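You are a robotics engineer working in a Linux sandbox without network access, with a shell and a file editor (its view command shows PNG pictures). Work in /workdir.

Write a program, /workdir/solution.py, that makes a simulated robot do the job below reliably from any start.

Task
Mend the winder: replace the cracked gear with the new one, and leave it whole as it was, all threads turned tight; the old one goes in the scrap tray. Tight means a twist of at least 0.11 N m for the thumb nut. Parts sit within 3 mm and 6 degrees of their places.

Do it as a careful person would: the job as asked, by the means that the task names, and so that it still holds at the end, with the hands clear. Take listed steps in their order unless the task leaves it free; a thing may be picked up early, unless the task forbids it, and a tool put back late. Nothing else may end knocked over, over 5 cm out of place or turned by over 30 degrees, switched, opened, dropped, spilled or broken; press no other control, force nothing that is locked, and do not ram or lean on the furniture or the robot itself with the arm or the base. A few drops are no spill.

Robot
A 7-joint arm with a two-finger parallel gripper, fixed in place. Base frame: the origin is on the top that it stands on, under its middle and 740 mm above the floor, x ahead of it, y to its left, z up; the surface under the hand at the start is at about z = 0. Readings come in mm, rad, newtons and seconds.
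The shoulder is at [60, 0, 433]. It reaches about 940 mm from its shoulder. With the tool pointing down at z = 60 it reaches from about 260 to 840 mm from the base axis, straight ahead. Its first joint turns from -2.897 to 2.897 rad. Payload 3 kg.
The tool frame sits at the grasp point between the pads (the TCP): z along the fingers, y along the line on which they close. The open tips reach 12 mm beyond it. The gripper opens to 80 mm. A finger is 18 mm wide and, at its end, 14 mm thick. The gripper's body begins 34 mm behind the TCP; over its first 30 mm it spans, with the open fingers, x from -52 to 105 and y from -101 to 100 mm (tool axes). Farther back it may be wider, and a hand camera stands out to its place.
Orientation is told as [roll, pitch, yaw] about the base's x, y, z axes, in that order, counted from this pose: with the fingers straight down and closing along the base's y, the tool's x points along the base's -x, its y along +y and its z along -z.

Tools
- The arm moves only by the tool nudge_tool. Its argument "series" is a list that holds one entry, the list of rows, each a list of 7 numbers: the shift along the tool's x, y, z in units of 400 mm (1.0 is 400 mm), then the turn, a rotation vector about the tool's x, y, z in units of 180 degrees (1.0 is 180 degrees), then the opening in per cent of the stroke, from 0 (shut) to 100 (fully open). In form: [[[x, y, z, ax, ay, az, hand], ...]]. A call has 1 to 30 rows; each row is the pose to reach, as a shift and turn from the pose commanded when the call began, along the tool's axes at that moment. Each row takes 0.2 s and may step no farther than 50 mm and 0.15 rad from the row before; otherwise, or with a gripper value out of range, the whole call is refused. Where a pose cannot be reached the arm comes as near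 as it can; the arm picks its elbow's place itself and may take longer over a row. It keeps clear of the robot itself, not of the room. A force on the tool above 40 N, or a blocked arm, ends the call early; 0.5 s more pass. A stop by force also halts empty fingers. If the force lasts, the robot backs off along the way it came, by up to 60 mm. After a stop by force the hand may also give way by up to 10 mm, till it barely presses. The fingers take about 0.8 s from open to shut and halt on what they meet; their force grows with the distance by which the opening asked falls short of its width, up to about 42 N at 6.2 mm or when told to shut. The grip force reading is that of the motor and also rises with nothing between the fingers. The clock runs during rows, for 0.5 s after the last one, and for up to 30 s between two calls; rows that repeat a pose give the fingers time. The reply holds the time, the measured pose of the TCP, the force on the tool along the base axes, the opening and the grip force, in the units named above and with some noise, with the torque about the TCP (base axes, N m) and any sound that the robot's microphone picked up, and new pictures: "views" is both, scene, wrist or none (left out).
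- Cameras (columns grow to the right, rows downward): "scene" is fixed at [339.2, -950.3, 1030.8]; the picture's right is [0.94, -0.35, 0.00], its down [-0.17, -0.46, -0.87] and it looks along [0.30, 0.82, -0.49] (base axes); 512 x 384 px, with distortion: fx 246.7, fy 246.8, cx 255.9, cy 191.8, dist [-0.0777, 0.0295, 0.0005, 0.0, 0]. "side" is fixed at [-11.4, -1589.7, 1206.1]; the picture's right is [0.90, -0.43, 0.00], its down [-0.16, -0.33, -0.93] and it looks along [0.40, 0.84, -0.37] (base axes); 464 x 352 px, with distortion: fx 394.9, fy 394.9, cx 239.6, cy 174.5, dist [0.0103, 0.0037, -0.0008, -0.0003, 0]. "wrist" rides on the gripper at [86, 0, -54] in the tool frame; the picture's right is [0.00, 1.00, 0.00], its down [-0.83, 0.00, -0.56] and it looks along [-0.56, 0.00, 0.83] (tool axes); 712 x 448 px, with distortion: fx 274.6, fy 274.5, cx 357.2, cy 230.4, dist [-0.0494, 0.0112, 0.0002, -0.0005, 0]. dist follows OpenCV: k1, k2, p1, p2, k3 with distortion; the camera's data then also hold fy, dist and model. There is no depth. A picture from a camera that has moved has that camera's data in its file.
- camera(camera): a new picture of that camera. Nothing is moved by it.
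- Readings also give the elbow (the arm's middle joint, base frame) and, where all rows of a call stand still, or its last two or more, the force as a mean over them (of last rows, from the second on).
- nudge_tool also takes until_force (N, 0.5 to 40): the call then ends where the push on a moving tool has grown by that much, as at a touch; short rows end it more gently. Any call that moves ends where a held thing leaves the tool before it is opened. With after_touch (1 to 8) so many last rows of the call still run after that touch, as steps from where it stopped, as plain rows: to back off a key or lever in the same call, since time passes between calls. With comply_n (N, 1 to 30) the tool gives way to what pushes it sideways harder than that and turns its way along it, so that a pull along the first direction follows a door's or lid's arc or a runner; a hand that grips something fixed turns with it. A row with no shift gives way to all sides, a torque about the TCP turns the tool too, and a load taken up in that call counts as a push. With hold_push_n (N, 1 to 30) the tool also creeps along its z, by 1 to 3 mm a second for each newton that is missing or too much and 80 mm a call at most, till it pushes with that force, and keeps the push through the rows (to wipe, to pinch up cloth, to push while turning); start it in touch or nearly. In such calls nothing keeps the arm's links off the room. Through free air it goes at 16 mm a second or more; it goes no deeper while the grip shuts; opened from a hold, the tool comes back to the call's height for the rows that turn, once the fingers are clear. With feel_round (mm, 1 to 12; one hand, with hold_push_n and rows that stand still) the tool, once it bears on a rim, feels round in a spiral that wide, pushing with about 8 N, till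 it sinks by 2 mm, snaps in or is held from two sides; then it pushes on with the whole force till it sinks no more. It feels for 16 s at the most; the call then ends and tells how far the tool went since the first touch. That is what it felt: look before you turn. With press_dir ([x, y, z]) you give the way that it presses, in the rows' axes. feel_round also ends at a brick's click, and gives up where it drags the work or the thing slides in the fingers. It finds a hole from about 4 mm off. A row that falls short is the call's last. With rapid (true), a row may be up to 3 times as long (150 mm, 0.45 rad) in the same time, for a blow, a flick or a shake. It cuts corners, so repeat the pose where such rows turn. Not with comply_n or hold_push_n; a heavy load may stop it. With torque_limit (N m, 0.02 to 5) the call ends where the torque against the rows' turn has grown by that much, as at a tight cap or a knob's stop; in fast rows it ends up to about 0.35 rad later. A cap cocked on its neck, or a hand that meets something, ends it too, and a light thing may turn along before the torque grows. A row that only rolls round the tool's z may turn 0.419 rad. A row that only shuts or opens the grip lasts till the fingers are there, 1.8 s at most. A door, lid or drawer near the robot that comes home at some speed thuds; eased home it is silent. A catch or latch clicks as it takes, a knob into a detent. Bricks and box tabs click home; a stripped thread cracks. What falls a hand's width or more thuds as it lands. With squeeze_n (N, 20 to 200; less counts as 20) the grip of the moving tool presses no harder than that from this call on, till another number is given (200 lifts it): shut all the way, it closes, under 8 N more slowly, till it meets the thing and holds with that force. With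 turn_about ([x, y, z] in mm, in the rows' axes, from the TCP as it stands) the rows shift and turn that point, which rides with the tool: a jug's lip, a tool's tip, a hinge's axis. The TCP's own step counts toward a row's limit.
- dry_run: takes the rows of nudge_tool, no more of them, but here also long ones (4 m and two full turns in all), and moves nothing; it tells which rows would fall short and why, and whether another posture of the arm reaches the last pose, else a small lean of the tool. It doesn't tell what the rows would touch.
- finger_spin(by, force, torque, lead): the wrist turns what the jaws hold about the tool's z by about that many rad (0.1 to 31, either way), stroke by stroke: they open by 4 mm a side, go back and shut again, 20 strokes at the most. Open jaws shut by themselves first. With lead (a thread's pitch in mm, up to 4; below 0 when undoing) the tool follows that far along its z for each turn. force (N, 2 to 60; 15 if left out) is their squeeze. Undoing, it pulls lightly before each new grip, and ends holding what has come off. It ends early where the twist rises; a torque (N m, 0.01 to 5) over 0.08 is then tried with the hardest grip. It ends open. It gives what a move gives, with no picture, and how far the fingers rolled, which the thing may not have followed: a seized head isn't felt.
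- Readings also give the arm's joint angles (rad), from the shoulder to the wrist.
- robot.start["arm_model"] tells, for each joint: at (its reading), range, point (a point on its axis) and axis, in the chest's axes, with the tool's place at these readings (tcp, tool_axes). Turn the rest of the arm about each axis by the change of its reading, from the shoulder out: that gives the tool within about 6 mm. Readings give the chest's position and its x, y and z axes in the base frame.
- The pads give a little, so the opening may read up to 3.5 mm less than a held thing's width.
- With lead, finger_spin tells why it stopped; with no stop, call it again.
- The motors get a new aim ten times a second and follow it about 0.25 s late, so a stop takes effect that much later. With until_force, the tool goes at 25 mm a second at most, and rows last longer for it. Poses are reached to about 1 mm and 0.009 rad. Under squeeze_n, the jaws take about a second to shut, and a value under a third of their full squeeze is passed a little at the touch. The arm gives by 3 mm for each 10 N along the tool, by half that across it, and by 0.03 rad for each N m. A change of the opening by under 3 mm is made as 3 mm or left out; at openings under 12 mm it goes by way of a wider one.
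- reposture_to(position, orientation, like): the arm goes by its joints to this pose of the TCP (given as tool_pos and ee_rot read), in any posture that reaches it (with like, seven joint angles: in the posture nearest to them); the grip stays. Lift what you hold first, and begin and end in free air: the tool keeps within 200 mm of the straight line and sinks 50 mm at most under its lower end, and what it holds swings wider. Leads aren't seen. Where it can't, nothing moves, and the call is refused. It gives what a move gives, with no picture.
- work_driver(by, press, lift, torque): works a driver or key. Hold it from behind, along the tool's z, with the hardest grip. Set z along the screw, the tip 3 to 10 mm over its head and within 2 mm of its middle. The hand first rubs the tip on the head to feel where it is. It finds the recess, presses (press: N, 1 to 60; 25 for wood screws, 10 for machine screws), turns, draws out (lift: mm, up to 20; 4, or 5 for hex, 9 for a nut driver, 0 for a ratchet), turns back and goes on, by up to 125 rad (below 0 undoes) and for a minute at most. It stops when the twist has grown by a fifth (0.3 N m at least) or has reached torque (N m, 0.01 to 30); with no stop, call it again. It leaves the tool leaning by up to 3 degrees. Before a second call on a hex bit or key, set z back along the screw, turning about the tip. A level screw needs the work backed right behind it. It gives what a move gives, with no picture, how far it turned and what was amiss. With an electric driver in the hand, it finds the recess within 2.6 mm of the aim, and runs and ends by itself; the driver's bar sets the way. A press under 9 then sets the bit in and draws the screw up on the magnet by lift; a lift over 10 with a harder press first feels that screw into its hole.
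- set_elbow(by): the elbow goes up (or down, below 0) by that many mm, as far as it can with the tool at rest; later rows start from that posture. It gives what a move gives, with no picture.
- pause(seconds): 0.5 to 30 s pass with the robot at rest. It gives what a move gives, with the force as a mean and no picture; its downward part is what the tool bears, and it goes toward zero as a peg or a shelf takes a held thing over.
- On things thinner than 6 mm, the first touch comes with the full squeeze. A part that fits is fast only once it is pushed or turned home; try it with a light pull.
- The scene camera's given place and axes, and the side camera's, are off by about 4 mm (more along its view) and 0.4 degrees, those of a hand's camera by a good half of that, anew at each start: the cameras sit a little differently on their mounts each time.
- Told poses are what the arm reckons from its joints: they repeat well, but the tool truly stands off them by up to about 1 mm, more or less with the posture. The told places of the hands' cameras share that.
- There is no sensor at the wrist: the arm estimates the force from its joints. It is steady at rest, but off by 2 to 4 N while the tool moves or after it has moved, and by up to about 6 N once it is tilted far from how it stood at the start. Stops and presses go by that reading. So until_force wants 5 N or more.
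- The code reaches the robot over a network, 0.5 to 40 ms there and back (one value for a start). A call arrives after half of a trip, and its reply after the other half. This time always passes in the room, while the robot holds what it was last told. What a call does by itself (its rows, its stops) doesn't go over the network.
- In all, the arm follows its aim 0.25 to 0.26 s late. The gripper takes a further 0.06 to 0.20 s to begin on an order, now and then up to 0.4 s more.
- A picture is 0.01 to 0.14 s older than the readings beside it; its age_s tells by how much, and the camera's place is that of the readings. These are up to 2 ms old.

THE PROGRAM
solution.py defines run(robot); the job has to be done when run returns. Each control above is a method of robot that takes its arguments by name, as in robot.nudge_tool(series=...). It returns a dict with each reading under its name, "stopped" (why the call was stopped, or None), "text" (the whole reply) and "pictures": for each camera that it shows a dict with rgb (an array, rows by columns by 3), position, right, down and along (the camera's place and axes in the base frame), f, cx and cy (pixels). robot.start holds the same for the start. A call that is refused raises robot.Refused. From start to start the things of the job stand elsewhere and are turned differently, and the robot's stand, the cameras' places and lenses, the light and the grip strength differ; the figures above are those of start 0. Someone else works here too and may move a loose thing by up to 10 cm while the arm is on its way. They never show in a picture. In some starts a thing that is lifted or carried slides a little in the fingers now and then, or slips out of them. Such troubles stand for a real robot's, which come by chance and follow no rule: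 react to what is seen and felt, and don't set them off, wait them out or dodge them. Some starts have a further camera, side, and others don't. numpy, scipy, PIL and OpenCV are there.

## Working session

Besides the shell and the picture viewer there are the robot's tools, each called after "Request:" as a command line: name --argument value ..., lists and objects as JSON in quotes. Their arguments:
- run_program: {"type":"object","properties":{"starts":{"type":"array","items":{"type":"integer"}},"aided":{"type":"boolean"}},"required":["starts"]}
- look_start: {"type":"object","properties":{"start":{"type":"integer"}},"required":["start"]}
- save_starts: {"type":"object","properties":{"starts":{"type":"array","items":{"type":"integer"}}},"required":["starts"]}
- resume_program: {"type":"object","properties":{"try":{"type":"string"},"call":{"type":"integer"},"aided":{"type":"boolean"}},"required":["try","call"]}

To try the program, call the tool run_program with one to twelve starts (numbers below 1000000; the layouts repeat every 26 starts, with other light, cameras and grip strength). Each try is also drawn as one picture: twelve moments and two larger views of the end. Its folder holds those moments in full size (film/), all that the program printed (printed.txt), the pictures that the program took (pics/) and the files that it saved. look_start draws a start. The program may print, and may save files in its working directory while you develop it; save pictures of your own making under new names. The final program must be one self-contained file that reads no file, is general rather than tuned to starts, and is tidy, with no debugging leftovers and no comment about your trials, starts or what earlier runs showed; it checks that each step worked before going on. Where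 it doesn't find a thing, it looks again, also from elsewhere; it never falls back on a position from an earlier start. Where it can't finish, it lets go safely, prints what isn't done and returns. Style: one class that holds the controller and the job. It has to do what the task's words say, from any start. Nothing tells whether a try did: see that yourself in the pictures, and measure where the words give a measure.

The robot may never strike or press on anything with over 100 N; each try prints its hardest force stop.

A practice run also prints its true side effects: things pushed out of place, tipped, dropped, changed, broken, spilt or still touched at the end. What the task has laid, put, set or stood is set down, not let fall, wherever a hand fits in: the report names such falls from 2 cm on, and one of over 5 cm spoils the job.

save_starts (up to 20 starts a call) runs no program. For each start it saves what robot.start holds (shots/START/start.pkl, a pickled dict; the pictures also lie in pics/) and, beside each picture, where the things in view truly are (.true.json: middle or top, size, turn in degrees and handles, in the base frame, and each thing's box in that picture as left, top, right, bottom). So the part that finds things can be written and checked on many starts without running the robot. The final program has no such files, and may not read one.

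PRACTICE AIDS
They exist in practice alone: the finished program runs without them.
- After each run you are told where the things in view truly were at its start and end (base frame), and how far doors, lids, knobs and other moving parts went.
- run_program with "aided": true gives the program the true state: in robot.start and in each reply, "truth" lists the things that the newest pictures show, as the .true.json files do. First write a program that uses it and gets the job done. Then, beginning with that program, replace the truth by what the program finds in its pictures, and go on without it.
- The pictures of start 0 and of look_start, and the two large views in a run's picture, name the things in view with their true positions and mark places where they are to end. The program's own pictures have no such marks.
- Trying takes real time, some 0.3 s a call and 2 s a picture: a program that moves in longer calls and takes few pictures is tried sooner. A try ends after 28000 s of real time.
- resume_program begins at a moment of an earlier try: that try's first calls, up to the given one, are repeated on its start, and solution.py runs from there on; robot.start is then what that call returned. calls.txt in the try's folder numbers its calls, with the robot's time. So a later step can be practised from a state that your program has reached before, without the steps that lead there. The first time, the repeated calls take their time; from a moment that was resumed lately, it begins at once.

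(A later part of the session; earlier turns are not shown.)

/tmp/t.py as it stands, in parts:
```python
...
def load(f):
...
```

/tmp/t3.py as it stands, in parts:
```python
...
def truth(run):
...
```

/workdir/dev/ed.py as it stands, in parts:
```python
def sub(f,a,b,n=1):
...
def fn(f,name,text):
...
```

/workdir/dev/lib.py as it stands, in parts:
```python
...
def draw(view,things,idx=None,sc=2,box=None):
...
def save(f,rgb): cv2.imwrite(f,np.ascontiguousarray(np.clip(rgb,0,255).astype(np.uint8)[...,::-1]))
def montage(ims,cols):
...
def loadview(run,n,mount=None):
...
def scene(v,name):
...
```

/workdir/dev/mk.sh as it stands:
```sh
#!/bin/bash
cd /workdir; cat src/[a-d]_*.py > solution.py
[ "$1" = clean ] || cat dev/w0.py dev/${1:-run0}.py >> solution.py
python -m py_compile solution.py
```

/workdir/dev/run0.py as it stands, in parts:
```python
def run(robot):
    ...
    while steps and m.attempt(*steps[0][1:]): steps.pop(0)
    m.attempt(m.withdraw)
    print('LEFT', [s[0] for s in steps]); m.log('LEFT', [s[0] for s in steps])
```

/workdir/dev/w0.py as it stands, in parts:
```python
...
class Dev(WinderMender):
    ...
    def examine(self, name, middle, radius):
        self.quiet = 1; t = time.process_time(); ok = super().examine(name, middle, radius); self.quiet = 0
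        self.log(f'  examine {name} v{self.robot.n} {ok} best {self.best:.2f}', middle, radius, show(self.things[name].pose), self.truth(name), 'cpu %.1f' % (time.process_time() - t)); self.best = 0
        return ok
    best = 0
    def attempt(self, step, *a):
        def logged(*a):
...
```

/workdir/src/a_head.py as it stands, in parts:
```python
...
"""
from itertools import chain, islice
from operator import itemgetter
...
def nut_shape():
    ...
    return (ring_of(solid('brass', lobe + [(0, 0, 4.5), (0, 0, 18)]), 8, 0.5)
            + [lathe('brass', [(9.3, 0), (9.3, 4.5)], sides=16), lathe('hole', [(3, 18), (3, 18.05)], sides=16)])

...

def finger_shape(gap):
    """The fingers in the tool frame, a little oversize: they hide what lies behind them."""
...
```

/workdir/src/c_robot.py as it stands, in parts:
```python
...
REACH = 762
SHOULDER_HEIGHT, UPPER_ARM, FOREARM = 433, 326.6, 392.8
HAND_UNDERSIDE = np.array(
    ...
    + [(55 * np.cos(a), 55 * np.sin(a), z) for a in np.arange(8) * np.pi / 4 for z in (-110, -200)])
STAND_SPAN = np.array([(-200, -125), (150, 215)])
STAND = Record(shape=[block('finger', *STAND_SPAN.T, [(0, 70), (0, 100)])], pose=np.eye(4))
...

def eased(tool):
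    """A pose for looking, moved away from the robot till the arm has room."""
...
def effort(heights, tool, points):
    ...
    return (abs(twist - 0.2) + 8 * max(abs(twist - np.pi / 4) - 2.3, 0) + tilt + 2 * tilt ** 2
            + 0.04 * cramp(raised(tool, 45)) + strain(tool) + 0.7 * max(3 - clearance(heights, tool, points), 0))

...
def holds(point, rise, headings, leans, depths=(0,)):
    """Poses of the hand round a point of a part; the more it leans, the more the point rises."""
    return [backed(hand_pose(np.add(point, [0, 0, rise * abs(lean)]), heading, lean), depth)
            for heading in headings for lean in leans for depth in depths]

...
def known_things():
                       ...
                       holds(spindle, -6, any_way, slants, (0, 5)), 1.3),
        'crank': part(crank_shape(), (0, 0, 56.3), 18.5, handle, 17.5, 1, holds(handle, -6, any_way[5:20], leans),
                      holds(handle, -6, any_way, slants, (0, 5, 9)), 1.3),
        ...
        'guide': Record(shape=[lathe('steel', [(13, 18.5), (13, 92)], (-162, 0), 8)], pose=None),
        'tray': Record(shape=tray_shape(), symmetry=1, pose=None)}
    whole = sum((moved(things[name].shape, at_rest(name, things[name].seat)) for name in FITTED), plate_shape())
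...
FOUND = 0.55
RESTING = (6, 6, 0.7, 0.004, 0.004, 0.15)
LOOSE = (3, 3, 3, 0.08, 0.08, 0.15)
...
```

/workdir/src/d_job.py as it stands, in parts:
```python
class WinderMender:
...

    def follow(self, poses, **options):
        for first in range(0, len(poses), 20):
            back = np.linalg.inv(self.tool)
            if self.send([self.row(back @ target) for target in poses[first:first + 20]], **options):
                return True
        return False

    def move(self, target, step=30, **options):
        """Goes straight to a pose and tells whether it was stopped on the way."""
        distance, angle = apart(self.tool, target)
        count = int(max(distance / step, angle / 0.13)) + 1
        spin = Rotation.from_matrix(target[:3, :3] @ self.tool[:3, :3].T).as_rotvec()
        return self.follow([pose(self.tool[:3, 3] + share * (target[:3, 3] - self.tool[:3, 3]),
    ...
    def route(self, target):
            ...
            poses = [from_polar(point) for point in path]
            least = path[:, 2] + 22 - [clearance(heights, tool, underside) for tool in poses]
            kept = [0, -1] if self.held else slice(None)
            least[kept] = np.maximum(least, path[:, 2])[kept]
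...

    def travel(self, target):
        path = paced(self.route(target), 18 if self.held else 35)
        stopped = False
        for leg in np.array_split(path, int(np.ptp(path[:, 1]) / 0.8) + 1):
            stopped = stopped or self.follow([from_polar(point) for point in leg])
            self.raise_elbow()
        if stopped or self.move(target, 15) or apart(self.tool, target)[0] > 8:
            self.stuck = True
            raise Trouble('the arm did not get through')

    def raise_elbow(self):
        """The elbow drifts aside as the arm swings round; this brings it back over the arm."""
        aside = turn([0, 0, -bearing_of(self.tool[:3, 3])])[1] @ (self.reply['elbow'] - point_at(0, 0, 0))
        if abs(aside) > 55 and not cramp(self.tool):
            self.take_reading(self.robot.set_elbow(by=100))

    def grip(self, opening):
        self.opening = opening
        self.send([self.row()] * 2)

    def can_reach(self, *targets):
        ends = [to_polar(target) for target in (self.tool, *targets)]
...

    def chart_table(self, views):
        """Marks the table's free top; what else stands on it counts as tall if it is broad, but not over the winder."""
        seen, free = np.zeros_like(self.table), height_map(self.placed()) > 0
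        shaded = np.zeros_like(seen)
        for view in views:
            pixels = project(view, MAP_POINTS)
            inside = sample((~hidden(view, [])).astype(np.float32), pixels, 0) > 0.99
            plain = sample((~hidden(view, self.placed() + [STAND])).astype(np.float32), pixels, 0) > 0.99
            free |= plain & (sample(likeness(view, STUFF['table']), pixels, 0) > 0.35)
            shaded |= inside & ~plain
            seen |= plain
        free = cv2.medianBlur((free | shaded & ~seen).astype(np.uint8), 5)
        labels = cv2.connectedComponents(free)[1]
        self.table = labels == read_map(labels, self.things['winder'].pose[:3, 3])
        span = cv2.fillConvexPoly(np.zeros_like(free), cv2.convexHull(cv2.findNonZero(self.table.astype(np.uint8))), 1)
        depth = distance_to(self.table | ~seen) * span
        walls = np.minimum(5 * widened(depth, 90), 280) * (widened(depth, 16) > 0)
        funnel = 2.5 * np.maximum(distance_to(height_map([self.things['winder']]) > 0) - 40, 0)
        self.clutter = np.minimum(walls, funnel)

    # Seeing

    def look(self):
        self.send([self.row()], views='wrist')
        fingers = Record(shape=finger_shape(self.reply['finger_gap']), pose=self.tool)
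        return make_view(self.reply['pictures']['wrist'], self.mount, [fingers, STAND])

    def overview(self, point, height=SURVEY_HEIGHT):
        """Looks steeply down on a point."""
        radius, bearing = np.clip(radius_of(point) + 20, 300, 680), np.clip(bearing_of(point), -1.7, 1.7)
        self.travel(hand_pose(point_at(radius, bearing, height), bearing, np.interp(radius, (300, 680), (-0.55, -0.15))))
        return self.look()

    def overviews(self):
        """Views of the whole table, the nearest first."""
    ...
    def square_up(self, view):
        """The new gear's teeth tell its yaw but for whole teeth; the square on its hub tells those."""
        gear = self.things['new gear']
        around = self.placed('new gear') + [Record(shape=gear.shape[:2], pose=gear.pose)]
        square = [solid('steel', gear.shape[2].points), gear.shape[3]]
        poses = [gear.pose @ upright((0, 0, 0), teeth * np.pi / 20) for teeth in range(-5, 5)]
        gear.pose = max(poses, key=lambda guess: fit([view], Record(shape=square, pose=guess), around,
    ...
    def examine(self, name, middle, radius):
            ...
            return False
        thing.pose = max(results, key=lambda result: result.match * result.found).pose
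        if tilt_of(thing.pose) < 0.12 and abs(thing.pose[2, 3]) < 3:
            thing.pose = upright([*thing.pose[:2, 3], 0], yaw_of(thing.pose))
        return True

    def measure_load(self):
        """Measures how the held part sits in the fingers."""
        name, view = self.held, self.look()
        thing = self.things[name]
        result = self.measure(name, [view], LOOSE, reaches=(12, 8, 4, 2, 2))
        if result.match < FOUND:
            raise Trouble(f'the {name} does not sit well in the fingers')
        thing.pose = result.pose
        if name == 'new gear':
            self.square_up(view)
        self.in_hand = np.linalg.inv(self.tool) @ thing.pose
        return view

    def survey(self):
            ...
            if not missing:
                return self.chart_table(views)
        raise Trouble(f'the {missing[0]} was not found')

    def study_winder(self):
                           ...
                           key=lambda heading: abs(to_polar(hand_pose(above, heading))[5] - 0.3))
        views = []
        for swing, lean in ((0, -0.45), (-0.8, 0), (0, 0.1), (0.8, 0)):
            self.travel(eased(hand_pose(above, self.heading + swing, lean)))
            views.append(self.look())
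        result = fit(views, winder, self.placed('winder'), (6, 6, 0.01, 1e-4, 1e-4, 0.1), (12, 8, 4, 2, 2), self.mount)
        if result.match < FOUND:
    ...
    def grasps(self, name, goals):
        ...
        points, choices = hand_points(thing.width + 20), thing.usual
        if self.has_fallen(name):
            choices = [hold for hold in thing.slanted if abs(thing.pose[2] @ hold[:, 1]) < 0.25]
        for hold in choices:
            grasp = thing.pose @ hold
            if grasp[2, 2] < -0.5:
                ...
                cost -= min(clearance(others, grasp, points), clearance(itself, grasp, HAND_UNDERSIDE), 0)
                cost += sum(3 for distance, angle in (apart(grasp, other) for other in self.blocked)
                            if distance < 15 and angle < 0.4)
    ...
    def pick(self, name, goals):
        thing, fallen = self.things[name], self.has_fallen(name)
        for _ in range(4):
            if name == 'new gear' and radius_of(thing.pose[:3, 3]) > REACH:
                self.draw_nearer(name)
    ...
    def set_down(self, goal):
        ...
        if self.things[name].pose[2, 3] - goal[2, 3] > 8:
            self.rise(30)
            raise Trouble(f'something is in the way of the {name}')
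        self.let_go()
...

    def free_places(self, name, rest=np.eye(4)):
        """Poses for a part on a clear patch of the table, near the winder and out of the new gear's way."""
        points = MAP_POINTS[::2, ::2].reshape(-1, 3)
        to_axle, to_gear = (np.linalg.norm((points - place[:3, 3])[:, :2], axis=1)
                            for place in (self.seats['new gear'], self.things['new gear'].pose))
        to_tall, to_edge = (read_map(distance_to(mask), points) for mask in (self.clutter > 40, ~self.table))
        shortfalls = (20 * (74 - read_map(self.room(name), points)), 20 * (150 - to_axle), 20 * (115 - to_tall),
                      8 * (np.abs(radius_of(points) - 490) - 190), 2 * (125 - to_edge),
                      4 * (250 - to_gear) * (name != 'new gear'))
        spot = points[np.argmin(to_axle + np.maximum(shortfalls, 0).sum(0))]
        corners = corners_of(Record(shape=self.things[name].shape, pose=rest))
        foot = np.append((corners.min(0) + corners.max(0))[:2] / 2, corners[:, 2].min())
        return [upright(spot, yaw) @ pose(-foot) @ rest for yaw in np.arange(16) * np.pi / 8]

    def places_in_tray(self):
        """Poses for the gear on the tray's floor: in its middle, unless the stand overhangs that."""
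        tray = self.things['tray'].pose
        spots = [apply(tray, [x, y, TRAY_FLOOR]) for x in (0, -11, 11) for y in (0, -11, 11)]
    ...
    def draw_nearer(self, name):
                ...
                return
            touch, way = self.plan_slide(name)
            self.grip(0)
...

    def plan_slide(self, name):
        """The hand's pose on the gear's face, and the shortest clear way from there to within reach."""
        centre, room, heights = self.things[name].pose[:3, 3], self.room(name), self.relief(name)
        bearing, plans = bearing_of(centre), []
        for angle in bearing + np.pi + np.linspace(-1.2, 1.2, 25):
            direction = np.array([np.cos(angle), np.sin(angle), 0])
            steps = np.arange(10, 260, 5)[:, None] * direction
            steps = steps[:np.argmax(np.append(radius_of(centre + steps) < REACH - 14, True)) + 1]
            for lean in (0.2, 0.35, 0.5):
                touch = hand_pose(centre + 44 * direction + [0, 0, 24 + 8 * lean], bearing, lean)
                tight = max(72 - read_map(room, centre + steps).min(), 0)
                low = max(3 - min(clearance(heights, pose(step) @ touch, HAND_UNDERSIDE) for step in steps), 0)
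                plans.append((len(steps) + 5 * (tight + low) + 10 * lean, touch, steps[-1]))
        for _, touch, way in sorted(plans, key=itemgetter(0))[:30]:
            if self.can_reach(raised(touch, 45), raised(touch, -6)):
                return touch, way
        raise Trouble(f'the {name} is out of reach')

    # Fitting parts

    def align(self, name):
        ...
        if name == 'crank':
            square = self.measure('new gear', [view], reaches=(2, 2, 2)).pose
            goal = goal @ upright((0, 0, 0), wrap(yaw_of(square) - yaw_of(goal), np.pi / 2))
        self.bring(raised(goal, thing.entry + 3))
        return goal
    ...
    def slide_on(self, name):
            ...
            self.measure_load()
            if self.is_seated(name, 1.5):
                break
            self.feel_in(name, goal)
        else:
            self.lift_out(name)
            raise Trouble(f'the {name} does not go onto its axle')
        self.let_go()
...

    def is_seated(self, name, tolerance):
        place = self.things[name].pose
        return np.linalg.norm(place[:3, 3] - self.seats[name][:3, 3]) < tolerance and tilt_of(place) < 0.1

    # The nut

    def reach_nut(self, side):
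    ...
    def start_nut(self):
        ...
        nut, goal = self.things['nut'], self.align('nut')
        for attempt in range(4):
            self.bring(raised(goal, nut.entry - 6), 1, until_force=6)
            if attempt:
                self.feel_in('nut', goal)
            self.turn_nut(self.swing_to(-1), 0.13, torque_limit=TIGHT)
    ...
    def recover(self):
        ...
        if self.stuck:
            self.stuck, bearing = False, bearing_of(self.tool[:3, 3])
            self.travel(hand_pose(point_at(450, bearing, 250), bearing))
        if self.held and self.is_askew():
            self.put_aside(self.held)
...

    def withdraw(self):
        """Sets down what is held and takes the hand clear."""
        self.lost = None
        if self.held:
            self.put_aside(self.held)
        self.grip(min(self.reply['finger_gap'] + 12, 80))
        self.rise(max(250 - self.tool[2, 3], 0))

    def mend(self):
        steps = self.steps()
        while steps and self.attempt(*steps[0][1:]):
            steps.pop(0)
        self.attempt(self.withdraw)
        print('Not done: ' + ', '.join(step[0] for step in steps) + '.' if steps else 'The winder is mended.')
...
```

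```bash
cd /workdir && cat > /tmp/e.py <<'E'
import sys; sys.path.insert(0,'dev')
from ed import *
sub('a_head.py','''def finger_shape(gap):''','''def on_leaflet(x, z):
    return x, 0.56 * z - 96, z


def leaflet_shape():
    """A board that leans back over its foot, in strips so that the map can follow its slope."""
    levels = np.linspace(0, 265, 13)
    return [solid('white', [np.add(on_leaflet(x, z), [0, back, 0]) for x in (-210, 210) for z in strip for back in (0, 3)])
            for strip in zip(levels, levels[1:])] + [block('white', (-160, 160), (-90, 96), [(0, 0), (0, 2)])]


def leaflet_marks():
    """The blank margin of the leaflet's face, and the table in front of it."""
    along = np.linspace(-200, 200, 15)
    margin = [(x, z) for x in along for z in (12, 255)] + [(x, z) for x in (-200, 200) for z in (12, 36, 60, 120, 180)]
    table = [(x, -110, 0) for x in along] + [(x, y, 0) for x in (-228, 228) for y in (-110, -96, -80)]
    return {STUFF['white']: np.array([on_leaflet(*spot) for spot in margin]), STUFF['table']: np.array(table)}


def finger_shape(gap):''')
sub('c_robot.py','''STAND_SPAN =''','''FOREARM_UNDERSIDE = np.array(
    [(back, left, down) for back in (-55, 0, 55, 110) for left, down in ((-55, 25), (-25, 58), (30, 58), (90, 55), (132, 25))]
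    + [(back, left, down) for back in (170, 230, 300) for left, down in ((-55, 25), (0, 60), (75, 30))])
STAND_SPAN =''')
fn('c_robot.py','strain','''
def posture(tool):
    """The wrist's frame (back along the forearm, left, down), and how far the tool is bent down and left from there."""
    wrist = wrist_of(tool)
    out, up = radius_of(wrist), wrist[2] - SHOULDER_HEIGHT
    span = np.hypot(out, up)
    corner = np.arccos(min((span ** 2 + FOREARM ** 2 - UPPER_ARM ** 2) / (2 * FOREARM * span), 1))
    axes = turn([0, 0, bearing_of(wrist)]) @ turn([0, np.arctan2(out, up) + corner + FOREARM_KINK - np.pi / 2, 0]) @ DOWN
    back, left, down = tool[:3, 2] @ axes
    return pose(wrist, axes), np.arctan2(down, -back), left


def strain(heights, tool):
    """A cost for a wrist that is too low, too far out or bent too far, and for a forearm too near to something."""
    wrist, down, left = posture(tool)
    span = np.linalg.norm(wrist[:3, 3] - point_at(0, 0, SHOULDER_HEIGHT))
    return (0.1 * max(110 - wrist[2, 3], 0) + 0.1 * max(span - 705, 0) + 15 * max(abs(left) - 0.4 - down, 0)
            + 0.3 * max(15 - headroom(heights, tool), 0))


def headroom(heights, tool):
    """The forearm's least height above the map; it rolls as the tool leans aside."""
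    wrist, down, left = posture(tool)
    roll = np.arctan2(-left, max(down, 0) + 0.2)
    return clearance(heights, wrist @ pose(axes=turn([roll, 0, 0])), FOREARM_UNDERSIDE)
''')
sub('c_robot.py','SHOULDER_HEIGHT, UPPER_ARM, FOREARM = 433, 326.6, 392.8','SHOULDER_HEIGHT, UPPER_ARM, FOREARM, FOREARM_KINK = 433, 326.6, 392.8, 0.21')
sub('c_robot.py','strain(tool) + 0.7','strain(heights, tool) + 0.7')
sub('c_robot.py',"""        'tray': Record(shape=tray_shape(), symmetry=1, pose=None)}""","""        'tray': Record(shape=tray_shape(), symmetry=1, pose=None),
        'leaflet': Record(shape=leaflet_shape(), pose=None)}""")
E
python /tmp/e.py; cat > /tmp/t4.py <<'E'
import sys,glob; sys.path.insert(0,'dev'); sys.path.insert(0,'/tmp')
from t3 import *
print(posture(hand_pose([460.7,256.7,342.3],0))[1:], posture(hand_pose([460.3,-36.4,14.9],-0.09,-0.85))[1:])
def H(c,y): return widened(height_map([Record(shape=leaflet_shape(),pose=upright([*c,0],np.radians(y)))]),8)
for c,y,p,lean in [((424,-38),-5,(741.7,-115.7,102),0),((264,455),7,(638.9,540,107.7),0.15),((244,468),11,(637.7,541,25.3),0.2),((420,44),0,(798,-106,27),0.35),((379,72),0,(722.7,-58.8,32.6),0.24)]:
    print('contact',[round(headroom(H(c,y),raised(hand_pose(p,bearing_of(p),lean),dz))) for dz in (0,20,40,80)])
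for run in ['032_start11','032_start20','032_start7','032_start8','033_start1','033_start3','035_start5','035_start23','035_start4','035_start17']:
    c,y=truth(run); h=H(c[:2],y); out=[]
    for f in sorted(glob.glob(f'runs/{run}/v*.pkl')):
        t=pickle.load(open(f,'rb'))['tool']; out.append((round(headroom(h,t)),int(f[-7:-4])))
    print(run,sorted(out)[:8])
E
python /tmp/t4.py
```

```text
(np.float64(0.8090082512483266), np.float64(0.0)) (np.float64(1.1663873887338718), np.float64(-0.000369660531804033))
contact [10, 29, 48, 86]
contact [14, 33, 53, 91]
contact [-73, -53, -33, 7]
contact [5, 24, 43, 82]
contact [-46, 2, 22, 61]
032_start11 [(180, 284), (181, 282), (188, 196), (189, 260), (189, 262), (200, 214), (201, 211), (208, 140)]
032_start20 [(41, 202), (82, 219), (82, 221), (145, 216), (146, 269), (147, 281), (147, 292), (148, 235)]
032_start7 [(3, 243), (3, 245), (34, 160), (62, 240), (66, 165), (82, 231), (83, 173), (83, 175)]
032_start8 [(149, 232), (182, 291), (182, 293), (187, 194), (189, 269), (189, 271), (203, 217), (203, 219)]
033_start1 [(71, 497), (71, 499), (76, 458), (80, 494), (101, 153), (106, 463), (123, 158), (148, 189)]
033_start3 [(152, 283), (154, 196), (154, 198), (165, 171), (165, 173), (181, 272), (181, 274), (182, 221)]
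035_start5 [(-103, 397), (-80, 400), (4, 378), (5, 386), (5, 394), (82, 238), (85, 211), (115, 513)]
035_start23 [(-94, 416), (-94, 418), (-48, 397), (-48, 413), (-47, 389), (-47, 405), (13, 372), (13, 374)]
035_start4 [(-51, 223), (-51, 225), (-27, 206), (13, 220), (97, 188), (97, 189), (97, 199), (97, 200)]
035_start17 [(109, 578), (121, 385), (121, 387), (137, 538), (141, 565), (149, 588), (152, 232), (153, 230)]
```

```bash
cd /workdir && ls runs/035_start5/v53* runs/035_start5/v54*; cat > /tmp/t5.py <<'E'
import sys,glob; sys.path.insert(0,'dev')
from lib import *
run='035_start5'
vs=[loadview(run,n) for n in (535,538,541)]
th,o=scene(vs[-1],'nut'); d=pickle.load(open(f'runs/{run}/state8.pkl','rb'))
G=rummage(vs,th.shape,o,d['state']['table'],np.array([599,-227,0.]),130)
def sh(P): return f'{apply(P,[0,0,9]).round(1)} t{np.degrees(tilt_of(P)):.0f} low {corners_of(Record(shape=th.shape,pose=P))[:,2].min():.1f}'
def go(vs,g,sp=FALLEN):
    r=fit(vs,Record(shape=th.shape,pose=g),o,sp); return f'{r.match:.2f} {r.found:.0f} {sh(r.pose)}'
for g in G[:6]: print(sh(g),'->',go(vs,g))
c=apply(G[0],[0,0,9]); close=[loadview(run,546)]
for tl,z,ys in ((0,9,(0,.39)),(np.pi,9,(0,.39)),(np.pi/2,12.6,np.arange(8)*np.pi/4)):
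    for y in ys:
        g=upright([c[0],c[1],z],y)@pose(axes=turn([tl,0,0])@turn([0,0,np.pi/8]))@pose([0,0,-9]); print('rest',round(tl,1),go(vs,g,LOOSE),'| close',go(close,g,LOOSE))
E
python /tmp/t5.py
```

```text
runs/035_start5/v535.pkl
runs/035_start5/v538.pkl
runs/035_start5/v541.pkl
runs/035_start5/v546.pkl
[ 578.  -258.1   10.1] t102 low -4.5 -> 0.71 91 [ 577.6 -257.8   12.9] t110 low -1.9
[ 579.5 -260.2    6.1] t127 low -9.0 -> 0.79 105 [ 578.6 -259.3   14.5] t129 low -0.5
[ 578.5 -258.5   10.8] t115 low -4.3 -> 0.75 92 [ 578.7 -258.6   14.4] t129 low -0.5
[ 577.8 -257.2   10.3] t105 low -4.7 -> 0.73 93 [ 577.4 -257.9   13.6] t108 low -1.5
[ 579.1 -259.     7. ] t167 low -4.3 -> 0.82 90 [ 578.2 -258.4   12.1] t171 low 1.5
[ 577.7 -259.7    9.9] t125 low -5.3 -> 0.78 100 [ 578.2 -259.4   14.2] t129 low -0.8
rest 0 0.84 105 [ 578.4 -258.6    9.1] t4 low -0.4 | close 0.88 59 [ 579.6 -257.9    8.2] t7 low -1.9
rest 0 0.83 106 [ 578.3 -258.5    9.4] t3 low -0.2 | close 0.87 62 [ 579.5 -257.9    8.3] t6 low -1.6
rest 3.1 0.81 85 [ 578.3 -258.6   11.2] t174 low 1.1 | close 0.85 48 [ 579.2 -257.8   10.9] t170 low 0.1
rest 3.1 0.81 86 [ 578.3 -258.5   11.5] t176 low 1.7 | close 0.47 29 [ 580.  -257.7    8.8] t179 low -0.4
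rest 1.6 0.57 84 [ 578.2 -258.8   11.7] t89 low -2.1 | close 0.33 33 [ 579.  -259.9   13.8] t88 low 0.1
rest 1.6 0.64 78 [ 577.6 -257.9   13.4] t101 low -1.4 | close 0.45 31 [ 578.  -257.4   13.9] t98 low -0.6
rest 1.6 0.65 82 [ 577.3 -258.4   13.1] t104 low -1.8 | close 0.54 35 [ 578.  -257.9   12.6] t98 low -1.9
rest 1.6 0.52 80 [ 578.  -258.1   15.3] t87 low 1.4 | close 0.49 31 [ 578.1 -258.2   13.5] t98 low -1.0
rest 1.6 0.54 83 [ 577.8 -257.9   15.6] t93 low 1.7 | close 0.47 33 [ 579.4 -257.2   12.6] t98 low -1.8
rest 1.6 0.57 85 [ 578.5 -258.5   13.9] t78 low -0.4 | close 0.44 35 [ 578.8 -257.7   15.3] t81 low 1.1
rest 1.6 0.51 82 [ 576.6 -258.    16.2] t86 low 2.2 | close 0.43 33 [ 578.8 -257.8   14.5] t85 low 0.5
rest 1.6 0.65 98 [ 578.5 -258.9   11.6] t97 low -2.8 | close 0.40 31 [ 578.7 -258.    15.4] t82 low 1.3
```

```bash
cd /workdir && cat > /tmp/t6.py <<'E'
import sys,glob,re; sys.path.insert(0,'dev')
from lib import *
def mender(v):
    m=WinderMender.__new__(WinderMender); m.things=known_things(); m.held=v.d['held']; m.seats={}
    for n,p in v.d['poses'].items(): m.things[n].pose=p
    return m
if __name__=='__main__':
  ims=[]
  for f in sorted(glob.glob('runs/03[235]_*/log.txt')):
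    run=f.split('/')[1]; L=open(f).read().split('\n')
    for a,b in zip(L,L[1:]):
        ma,mb=re.search(r'measure (crank|bobbin) v(\d+)',a),re.search(r'measure (new gear|cracked gear) v(\d+) (\S+).*y(-?[\d.]+) t\d+$',b)
        if ma and mb and (ma[2]==mb[2] or ma[1]=='bobbin') and 'seek' not in b:
            v=loadview(run,int(mb[2])); m=mender(v); name=mb[1]; g=m.things[name]
            if abs(g.pose[2,3]-21)>3: continue
            r=m.measure(name,[v]); g.pose=r.pose
            if ma[1]=='crank': m.square_up(v)
            per=np.pi/2 if ma[1]=='crank' else np.pi/20
            print(run,ma[1],mb[2],'old',mb[3],'new %.2f %.0f'%(r.match,r.found),'err %.1f'%np.degrees(wrap(yaw_of(g.pose)-np.radians(float(mb[4])),per)))
            if len(ims)<12 and r.match<0.5: ims.append(cv2.resize(draw(v,[g]+m.placed(name),[0],sc=1),None,fx=.7,fy=.7))
  save('/tmp/a.png',montage(ims[:6],3))
E
python /tmp/t6.py
```

```text
032_start11 bobbin 166 old 0.86 new 0.86 220 err -0.3
032_start11 crank 268 old 0.94 new 0.94 212 err 8.8
032_start20 bobbin 150 old 0.54 new 0.54 37 err -0.1
032_start7 bobbin 153 old 0.48 new 0.48 37 err -0.5
032_start7 crank 275 old 0.96 new 0.95 286 err -0.3
032_start8 bobbin 162 old 0.83 new 0.83 204 err -0.3
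032_start8 crank 277 old 0.94 new 0.92 209 err -26.8
033_start1 bobbin 168 old 0.68 new 0.68 32 err 0.4
033_start11 bobbin 160 old 0.84 new 0.84 207 err -0.1
033_start20 bobbin 146 old 0.50 new 0.50 37 err 0.1
033_start3 bobbin 152 old 0.53 new 0.53 38 err -0.3
035_start17 bobbin 170 old 0.63 new 0.63 25 err 0.2
035_start23 bobbin 152 old 0.50 new 0.50 30 err -0.2
035_start4 bobbin 151 old 0.68 new 0.68 31 err 0.0
035_start4 crank 446 old 0.41 new 0.96 257 err 0.4
035_start5 bobbin 152 old 0.45 new 0.45 34 err 0.5
035_start5 crank 491 old 0.25 new 0.95 273 err 0.2
035_start5 crank 510 old 0.18 new 0.94 255 err -0.1
```

View /tmp/a.png

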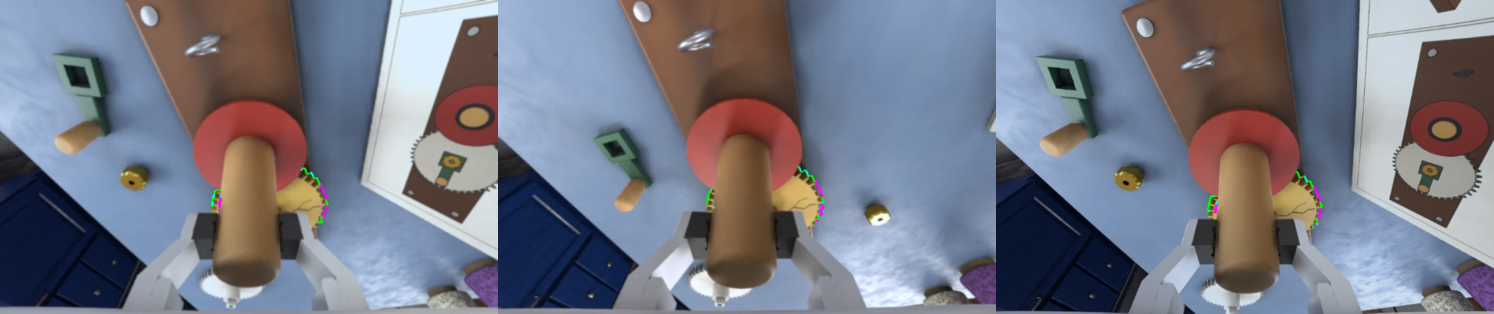

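```bash
cd /workdir && cat > /tmp/e.py <<'E'
import sys; sys.path.insert(0,'dev')
from ed import *
sub('a_head.py','from itertools import chain, islice','from contextlib import suppress\nfrom itertools import islice')
sub('a_head.py',"""            + [lathe('brass', [(9.3, 0), (9.3, 4.5)], sides=16), lathe('hole', [(3, 18), (3, 18.05)], sides=16)])""",
"""            + [lathe('brass', [(9.3, 0), (9.3, 4.5)], sides=16), lathe('hole', [(3, -0.05), (3, 18.05)], sides=16)])""")
sub('c_robot.py','''FOREARM_UNDERSIDE = np.array(
    [(back, left, down) for back in (-55, 0, 55, 110) for left, down in ((-55, 25), (-25, 58), (30, 58), (90, 55), (132, 25))]
    + [(back, left, down) for back in (170, 230, 300) for left, down in ((-55, 25), (0, 60), (75, 30))])''',
'''FOREARM_UNDERSIDE = np.array(
    [(back, *side) for back in (-55, 0, 55, 110) for side in ((-55, 35), (-25, 70), (30, 70), (90, 68), (132, 40))]
    + [(back, *side) for back in (170, 230, 300) for side in ((-55, 35), (0, 70), (75, 40))])''')
sub('c_robot.py','holds(handle, -6, any_way[5:20], leans)','holds(handle, -6, any_way[5:20], (*leans, 0.3, 0.55))')
fn('d_job.py','follow','''
    def follow(self, poses, **options):
        """Goes through poses and tells whether it was stopped or fell short on the way."""
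        for first in range(0, len(poses), 20):
            back, leg = np.linalg.inv(self.tool), poses[first:first + 20]
            if self.send([self.row(back @ target) for target in leg], **options):
                return True
            distance, angle = apart(self.tool, leg[-1])
            if distance > 10 or angle > 0.06:
                return True
        return False
''')
sub('d_job.py','''            least = path[:, 2] + 22 - [clearance(heights, tool, underside) for tool in poses]
''','''            least = path[:, 2] + [self.shortfall(heights, tool, underside) for tool in poses]
''')
sub('d_job.py','self.shortfall(','lack_of_height(')
sub('c_robot.py','''def eased(tool):''','''def lack_of_height(heights, tool, points):
    """By how much the hand has to rise for its points and the forearm to pass safely over the map."""
    return max(22 - clearance(heights, tool, points), 15 - headroom(heights, tool))


def eased(tool):''')
fn('d_job.py','travel','''
    def travel(self, target):
        path = paced(self.route(target), 18 if self.held else 35)
        self.stuck = True
        for leg in np.array_split(path, int(np.ptp(path[:, 1]) / 0.8) + 1):
            if self.follow([from_polar(point) for point in leg]):
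                raise Trouble('the arm did not get through')
            self.raise_elbow()
        if self.move(target, 15):
            raise Trouble('the arm did not get there')
        self.stuck = False

    def free_arm(self):
        """Takes the arm back to an easy posture; by its joints, if its wrist or shoulder has turned over."""
        bearing = float(bearing_of(self.tool[:3, 3]))
        if np.abs(self.reply['joint angles'])[[2, 4]].max() > 1.2:
            self.rise(max(SURVEY_HEIGHT - self.tool[2, 3], 0))
            self.take_reading(self.robot.reposture_to(position=point_at(450, bearing, SURVEY_HEIGHT).tolist(),
                                                      orientation=[0, 0, bearing], like=[bearing, 0, 0, 2.2, 0, 1, 0]))
        self.travel(self.clear_of_all(hand_pose(point_at(450, bearing, 150), bearing)))
''')
sub('d_job.py','''    def chart_table(self, views):''','''    def clear_of_all(self, tool):
        """A pose of the hand, moved out and up till the arm has room."""
        tool = eased(tool)
        return raised(tool, max(lack_of_height(self.relief(), tool, self.underside()), 0))

    def chart_table(self, views):''')
fn('d_job.py','chart_table','''
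    def chart_table(self, views):
        """Marks the table's free top; what else stands on it counts as tall if it is broad, but not over the winder."""
        seen, free = np.zeros_like(self.table), np.zeros_like(self.table)
        for view in views:
            pixels = project(view, MAP_POINTS)
            plain = sample((~hidden(view, self.placed() + [STAND])).astype(np.float32), pixels, 0) > 0.99
            free |= plain & (sample(likeness(view, STUFF['table']), pixels, 0) > 0.35)
            seen |= plain
        to_known = distance_to(height_map(self.placed('leaflet') + [STAND]) > 0)
        free = cv2.medianBlur((free | (to_known == 0) | ~seen & (to_known < 80)).astype(np.uint8), 5)
        labels = cv2.connectedComponents(free)[1]
        self.table = labels == read_map(labels, self.things['winder'].pose[:3, 3])
        span = cv2.fillConvexPoly(np.zeros_like(free), cv2.convexHull(cv2.findNonZero(self.table.astype(np.uint8))), 1)
        depth = distance_to(self.table | ~seen) * span
        walls = np.minimum(5 * widened(depth, 90), 280) * (widened(depth, 16) > 0)
        funnel = 2.5 * np.maximum(distance_to(height_map([self.things['winder']]) > 0) - 40, 0)
        self.clutter = np.minimum(walls, funnel)

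    def find_leaflet(self, views):
        """The broadest thing on the chart is likely the leaflet; its true shape leaves the arm more room."""
        leaflet, broad = self.things['leaflet'], distance_to(self.clutter < 100)
        views = views + [self.overview(MAP_POINTS[np.unravel_index(broad.argmax(), broad.shape)])]
        results = [fit(views, Record(shape=leaflet.shape, pose=peak.pose), self.placed(), ROUGH, (20, 10, 5, 3, 2))
                   for view in views
                   for peak in sweep(view, leaflet_marks(), view.camera[:3, 3], 600, np.arange(120) * np.pi / 60)
                   if not read_map(self.table, apply(peak.pose, [(x, -70, 0) for x in (-150, 0, 150)])).any()]
        results = [result for result in results if result.match >= FOUND and result.found > 180]
        if results:
            leaflet.pose = max(results, key=lambda result: result.match * result.found).pose
        self.chart_table(views)
''')
sub('c_robot.py','RESTING = ','ROUGH = (30, 30, 0.1, 0.001, 0.001, 0.2)\nRESTING = ')
sub('d_job.py','''                return self.chart_table(views)
''','''                self.chart_table(views)
                return self.find_leaflet(views)
''')
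fn('d_job.py','overview','''
    def overview(self, point, height=SURVEY_HEIGHT):
        """Looks steeply down on a point."""
        radius, bearing = np.clip(radius_of(point) + 20, 300, 680), np.clip(bearing_of(point), -1.7, 1.7)
        lean = np.interp(radius, (300, 680), (-0.55, -0.15))
        return self.look_from(hand_pose(point_at(radius, bearing, height), bearing, lean))
''')
sub('d_job.py','''    def overview(self, point''','''    def look_from(self, tool):
        self.travel(self.clear_of_all(tool))
        return self.look()

    def overview(self, point''')
sub('d_job.py','''        views = []
        for swing, lean in ((0, -0.45), (-0.8, 0), (0, 0.1), (0.8, 0)):
            self.travel(eased(hand_pose(above, self.heading + swing, lean)))
            views.append(self.look())
''','''        views = [self.look_from(hand_pose(above, self.heading + swing, lean))
                 for swing, lean in ((0, -0.45), (-0.8, 0), (0, 0.1), (0.8, 0))]
''')
sub('d_job.py','''        views = []
        for swing in (-0.8, 0.8):
            self.travel(eased(hand_pose(apply(self.things['plate'].pose, [-20, 0, 170]), self.heading + swing)))
            views.append(self.look())
''','''        above = apply(self.things['plate'].pose, [-20, 0, 170])
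        views = [self.look_from(hand_pose(above, self.heading + swing)) for swing in (-0.8, 0.8)]
''')
sub('d_job.py','''        thing.pose = max(results, key=lambda result: result.match * result.found).pose
        if tilt_of(thing.pose) < 0.12 and abs(thing.pose[2, 3]) < 3:
            thing.pose = upright([*thing.pose[:2, 3], 0], yaw_of(thing.pose))
        return True
''','''        thing.pose = max(results, key=lambda result: result.match * result.found).pose
        if name == 'nut':
            self.examine_nut()
        if tilt_of(thing.pose) < 0.12 and abs(thing.pose[2, 3]) < 3:
            thing.pose = upright([*thing.pose[:2, 3], 0], yaw_of(thing.pose))
        return True

    def examine_nut(self):
        """The nut looks much the same whichever way up; close pictures tell on which of its faces it rests."""
        nut, centred = self.things['nut'], pose([0, 0, -9], turn([0, 0, np.pi / 8]))
        middle = apply(nut.pose, [0, 0, 9])
        views = [self.overview(middle + turn([0, 0, bearing_of(middle)]) @ [0, side, 0], middle[2] + 70)
                 for side in (-70, 70, 0)]
        rests = [(0, 0), (np.pi, 0)] + [(np.pi / 2, yaw) for yaw in np.arange(12) * np.pi / 6]
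        results = [self.measure('nut', views, LOOSE, upright(middle, yaw) @ pose(axes=turn([tilt, 0, 0])) @ centred)
                   for tilt, yaw in rests]
        nut.pose = max(results, key=lambda result: result.match * result.found).pose
''')
sub('d_job.py','''            choices = [hold for hold in thing.slanted if abs(thing.pose[2] @ hold[:, 1]) < 0.25]
''','''            slopes = [abs(thing.pose[2] @ hold[:, 1]) for hold in thing.slanted]
            choices = [hold for hold, slope in zip(thing.slanted, slopes) if slope < min(slopes) + 0.25]
''')
sub('d_job.py','''        if self.has_fallen(name):
            slopes = [abs(thing.pose[2] @ hold[:, 1]) for hold in thing.slanted]
            choices = [hold for hold, slope in zip(thing.slanted, slopes) if slope < min(slopes) + 0.25]
''','''        if self.has_fallen(name):
            slopes = np.abs(thing.slanted[:, :, 1] @ thing.pose[2])
            choices = thing.slanted[slopes < slopes.min() + 0.25]
''')
sub('c_robot.py','''    return [backed(hand_pose(np.add(point, [0, 0, rise * abs(lean)]), heading, lean), depth)
            for heading in headings for lean in leans for depth in depths]''','''    return np.array([backed(hand_pose(np.add(point, [0, 0, rise * abs(lean)]), heading, lean), depth)
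                     for heading in headings for lean in leans for depth in depths])''')
sub('d_job.py','''sum(3 for distance''','''sum(10 for distance''')
sub('d_job.py','''            self.rise(30)
            raise Trouble(f'something is in the way''','''            self.blocked.append(goal)
            self.rise(30)
            raise Trouble(f'something is in the way''')
fn('d_job.py','free_places','''
    def free_places(self, name, rest=np.eye(4)):
        """Poses for a part on a clear patch of the table, near the winder and out of the new gear's way."""
        points, heights = MAP_POINTS[::2, ::2].reshape(-1, 3), self.relief(name)
        to_axle, to_gear, *to_blocked = (np.linalg.norm((points - place[:3, 3])[:, :2], axis=1) for place in (
            self.seats['new gear'], self.things['new gear'].pose, *self.blocked))
        to_tall, to_edge = (read_map(distance_to(mask), points) for mask in (self.clutter > 40, ~self.table))
        shortfalls = (20 * (74 - read_map(self.room(name), points)), 20 * (150 - to_axle), 20 * (115 - to_tall),
                      8 * (np.abs(radius_of(points) - 490) - 190), 2 * (125 - to_edge),
                      4 * (250 - to_gear) * (name != 'new gear'), *(20 * (80 - distance) for distance in to_blocked))
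        costs = to_axle + np.maximum(shortfalls, 0).sum(0)
        hands = {k: hand_pose(points[k] + [0, 0, 18], bearing_of(points[k])) for k in np.argsort(costs)[:2000]}
        spot = points[min(hands, key=lambda k: costs[k] + 20 * max(20 - headroom(heights, hands[k]), 0))]
        corners = corners_of(Record(shape=self.things[name].shape, pose=rest))
        foot = np.append((corners.min(0) + corners.max(0))[:2] / 2, corners[:, 2].min())
        return [upright(spot, yaw) @ pose(-foot) @ rest for yaw in np.arange(16) * np.pi / 8]
''')
fn('d_job.py','plan_slide','''
    def plan_slide(self, name):
        """The hand's pose on the gear's face, and the shortest clear way from there to within reach."""
        centre, room, heights = self.things[name].pose[:3, 3], self.room(name), self.relief()
        bearing, plans = bearing_of(centre), []
        for angle in bearing + np.pi + np.linspace(-1.2, 1.2, 25):
            direction = np.array([np.cos(angle), np.sin(angle), 0])
            steps = np.arange(10, 260, 5)[:, None] * direction
            steps = steps[:np.argmax(np.append(radius_of(centre + steps) < REACH - 14, True)) + 1]
            tight = max(72 - read_map(room, centre + steps).min(), 0)
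            for swing, lean in product((0, -0.5, 0.5, -1, 1), (0.2, 0.35, 0.5)):
                touch = hand_pose(centre + 44 * direction + [0, 0, 24 + 8 * lean], bearing + swing, lean)
                worst = max(effort(heights, pose(step) @ touch, HAND_UNDERSIDE) for step in (0 * direction, *steps[::-6]))
                plans.append((len(steps) + 5 * (tight + worst), touch, steps[-1]))
        for _, touch, way in sorted(plans, key=itemgetter(0))[:60]:
            if self.can_reach(raised(touch, 45), raised(touch, -6)):
                return touch, way
        raise Trouble(f'the {name} is out of reach')
''')
sub('a_head.py','import islice','import islice, product')
sub('d_job.py','''            square = self.measure('new gear', [view], reaches=(2, 2, 2)).pose
            goal = goal @ upright((0, 0, 0), wrap(yaw_of(square) - yaw_of(goal), np.pi / 2))
''','''            gear = self.things['new gear']
            gear.pose = self.measure('new gear', [view]).pose
            goal = goal @ upright((0, 0, 0), wrap(yaw_of(gear.pose) - yaw_of(goal), np.pi / 2))
''')
fn('d_job.py','feel_in','''
    def feel_in(self, name, goal, attempt):
        """Works a part past what it rests on: the end of its axle, the gear's teeth or the corners of its hub."""
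        height, yaw = self.things[name].pose[2, 3], yaw_of(self.things[name].pose)
        if name == 'crank':
            self.rise(5)
            self.bring(upright([*goal[:2, 3], height + 5], yaw_of(goal)) @ pose(turn([0, 0, 2.1 * attempt])[0]))
        elif name == 'bobbin' and height - goal[2, 3] < 15:
            self.rise(5)
            self.bring(upright([*goal[:2, 3], height + 5], yaw + 2 * np.pi / PINION_TEETH / 3))
        else:
            self.send([self.row()] * 2, hold_push_n=6, press_dir=self.down(), feel_round=3)
''')
sub('d_job.py','''        for _ in range(4):
            height = thing.pose[2, 3] - goal[2, 3]''','''        for attempt in range(4):
            height = thing.pose[2, 3] - goal[2, 3]''')
sub('d_job.py','''            self.feel_in(name, goal)
        else:
            self.lift_out(name)
''','''            self.feel_in(name, goal, attempt)
        else:
            self.lift_out(name)
            if name == 'crank':
                self.square_up(self.look_from(self.tool @ pose([0, 45, 0])))
''')
sub('d_job.py',"self.feel_in('nut', goal)","self.feel_in('nut', goal, attempt)")
fn('d_job.py','is_seated','''
    def is_seated(self, name, tolerance):
        place = self.things[name].pose
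        offset = place[:3, 3] - self.seats[name][:3, 3]
        return abs(offset[2]) < tolerance and np.linalg.norm(offset[:2]) < 3.5 and tilt_of(place) < 0.1
''')
sub('d_job.py','''            self.stuck, bearing = False, bearing_of(self.tool[:3, 3])
            self.travel(hand_pose(point_at(450, bearing, 250), bearing))
''','''            self.free_arm()
''')
fn('d_job.py','withdraw','''
    def withdraw(self):
        """Sets down what is held, if need be where it is, and takes the hand clear."""
        with suppress(Trouble, self.robot.Refused):
            if self.held:
                self.put_aside(self.held)
        with suppress(Trouble, self.robot.Refused):
            if self.held:
                self.rise(-self.tool[2, 3], 3, until_force=6)
        self.held = None
        self.grip(min(self.reply['finger_gap'] + 12, 80))
        self.rise(max(250 - self.tool[2, 3], 0))
''')
sub('d_job.py','self.attempt(self.withdraw)','self.withdraw()')
sub('/workdir/dev/run0.py','m.attempt(m.withdraw)','m.withdraw()')
sub('/workdir/dev/w0.py','''    best = 0
''','''    best = 0
    def find_leaflet(self, views):
        t = time.process_time(); super().find_leaflet(views); self.log('  leaflet', show(self.things['leaflet'].pose), self.truth('leaflet'), 'cpu %.1f' % (time.process_time() - t))
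''')
E
python /tmp/e.py; cat > dev/x1.py <<'E'
def run(robot):
    m = Dev(Counting(robot, 0))
    for s in m.steps()[:2]: m.attempt(*s[1:])
    for name in ('nut', 'crank', 'bobbin'):
        goals = m.free_places(name); g = m.plan_grasp(name, goals); m.things[name].pose = goals[0]; m.log('spot', name, show(goals[0]))
    m.plan_grasp('cracked gear', m.places_in_tray())
    if radius_of(m.things['new gear'].pose[:3, 3]) > REACH:
        t = time.process_time(); touch, way = m.plan_slide('new gear'); m.log('slide', to_polar(touch), way, 'head', headroom(m.relief(), touch), headroom(m.relief(), pose(way) @ touch), time.process_time() - t)
        m.draw_nearer('new gear')
    m.things['cracked gear'].pose = m.places_in_tray()[0]
    g = m.plan_grasp('new gear', m.places_on_axle('new gear')); m.log('head', headroom(m.relief(), g))
    m.grip(53); m.travel(backed(g, m.hover('new gear'))); m.locate('new gear'); m.log('LEFT close_in', m.close_in('new gear', g))
E
dev/mk.sh x1
```

```text
(no output)
```

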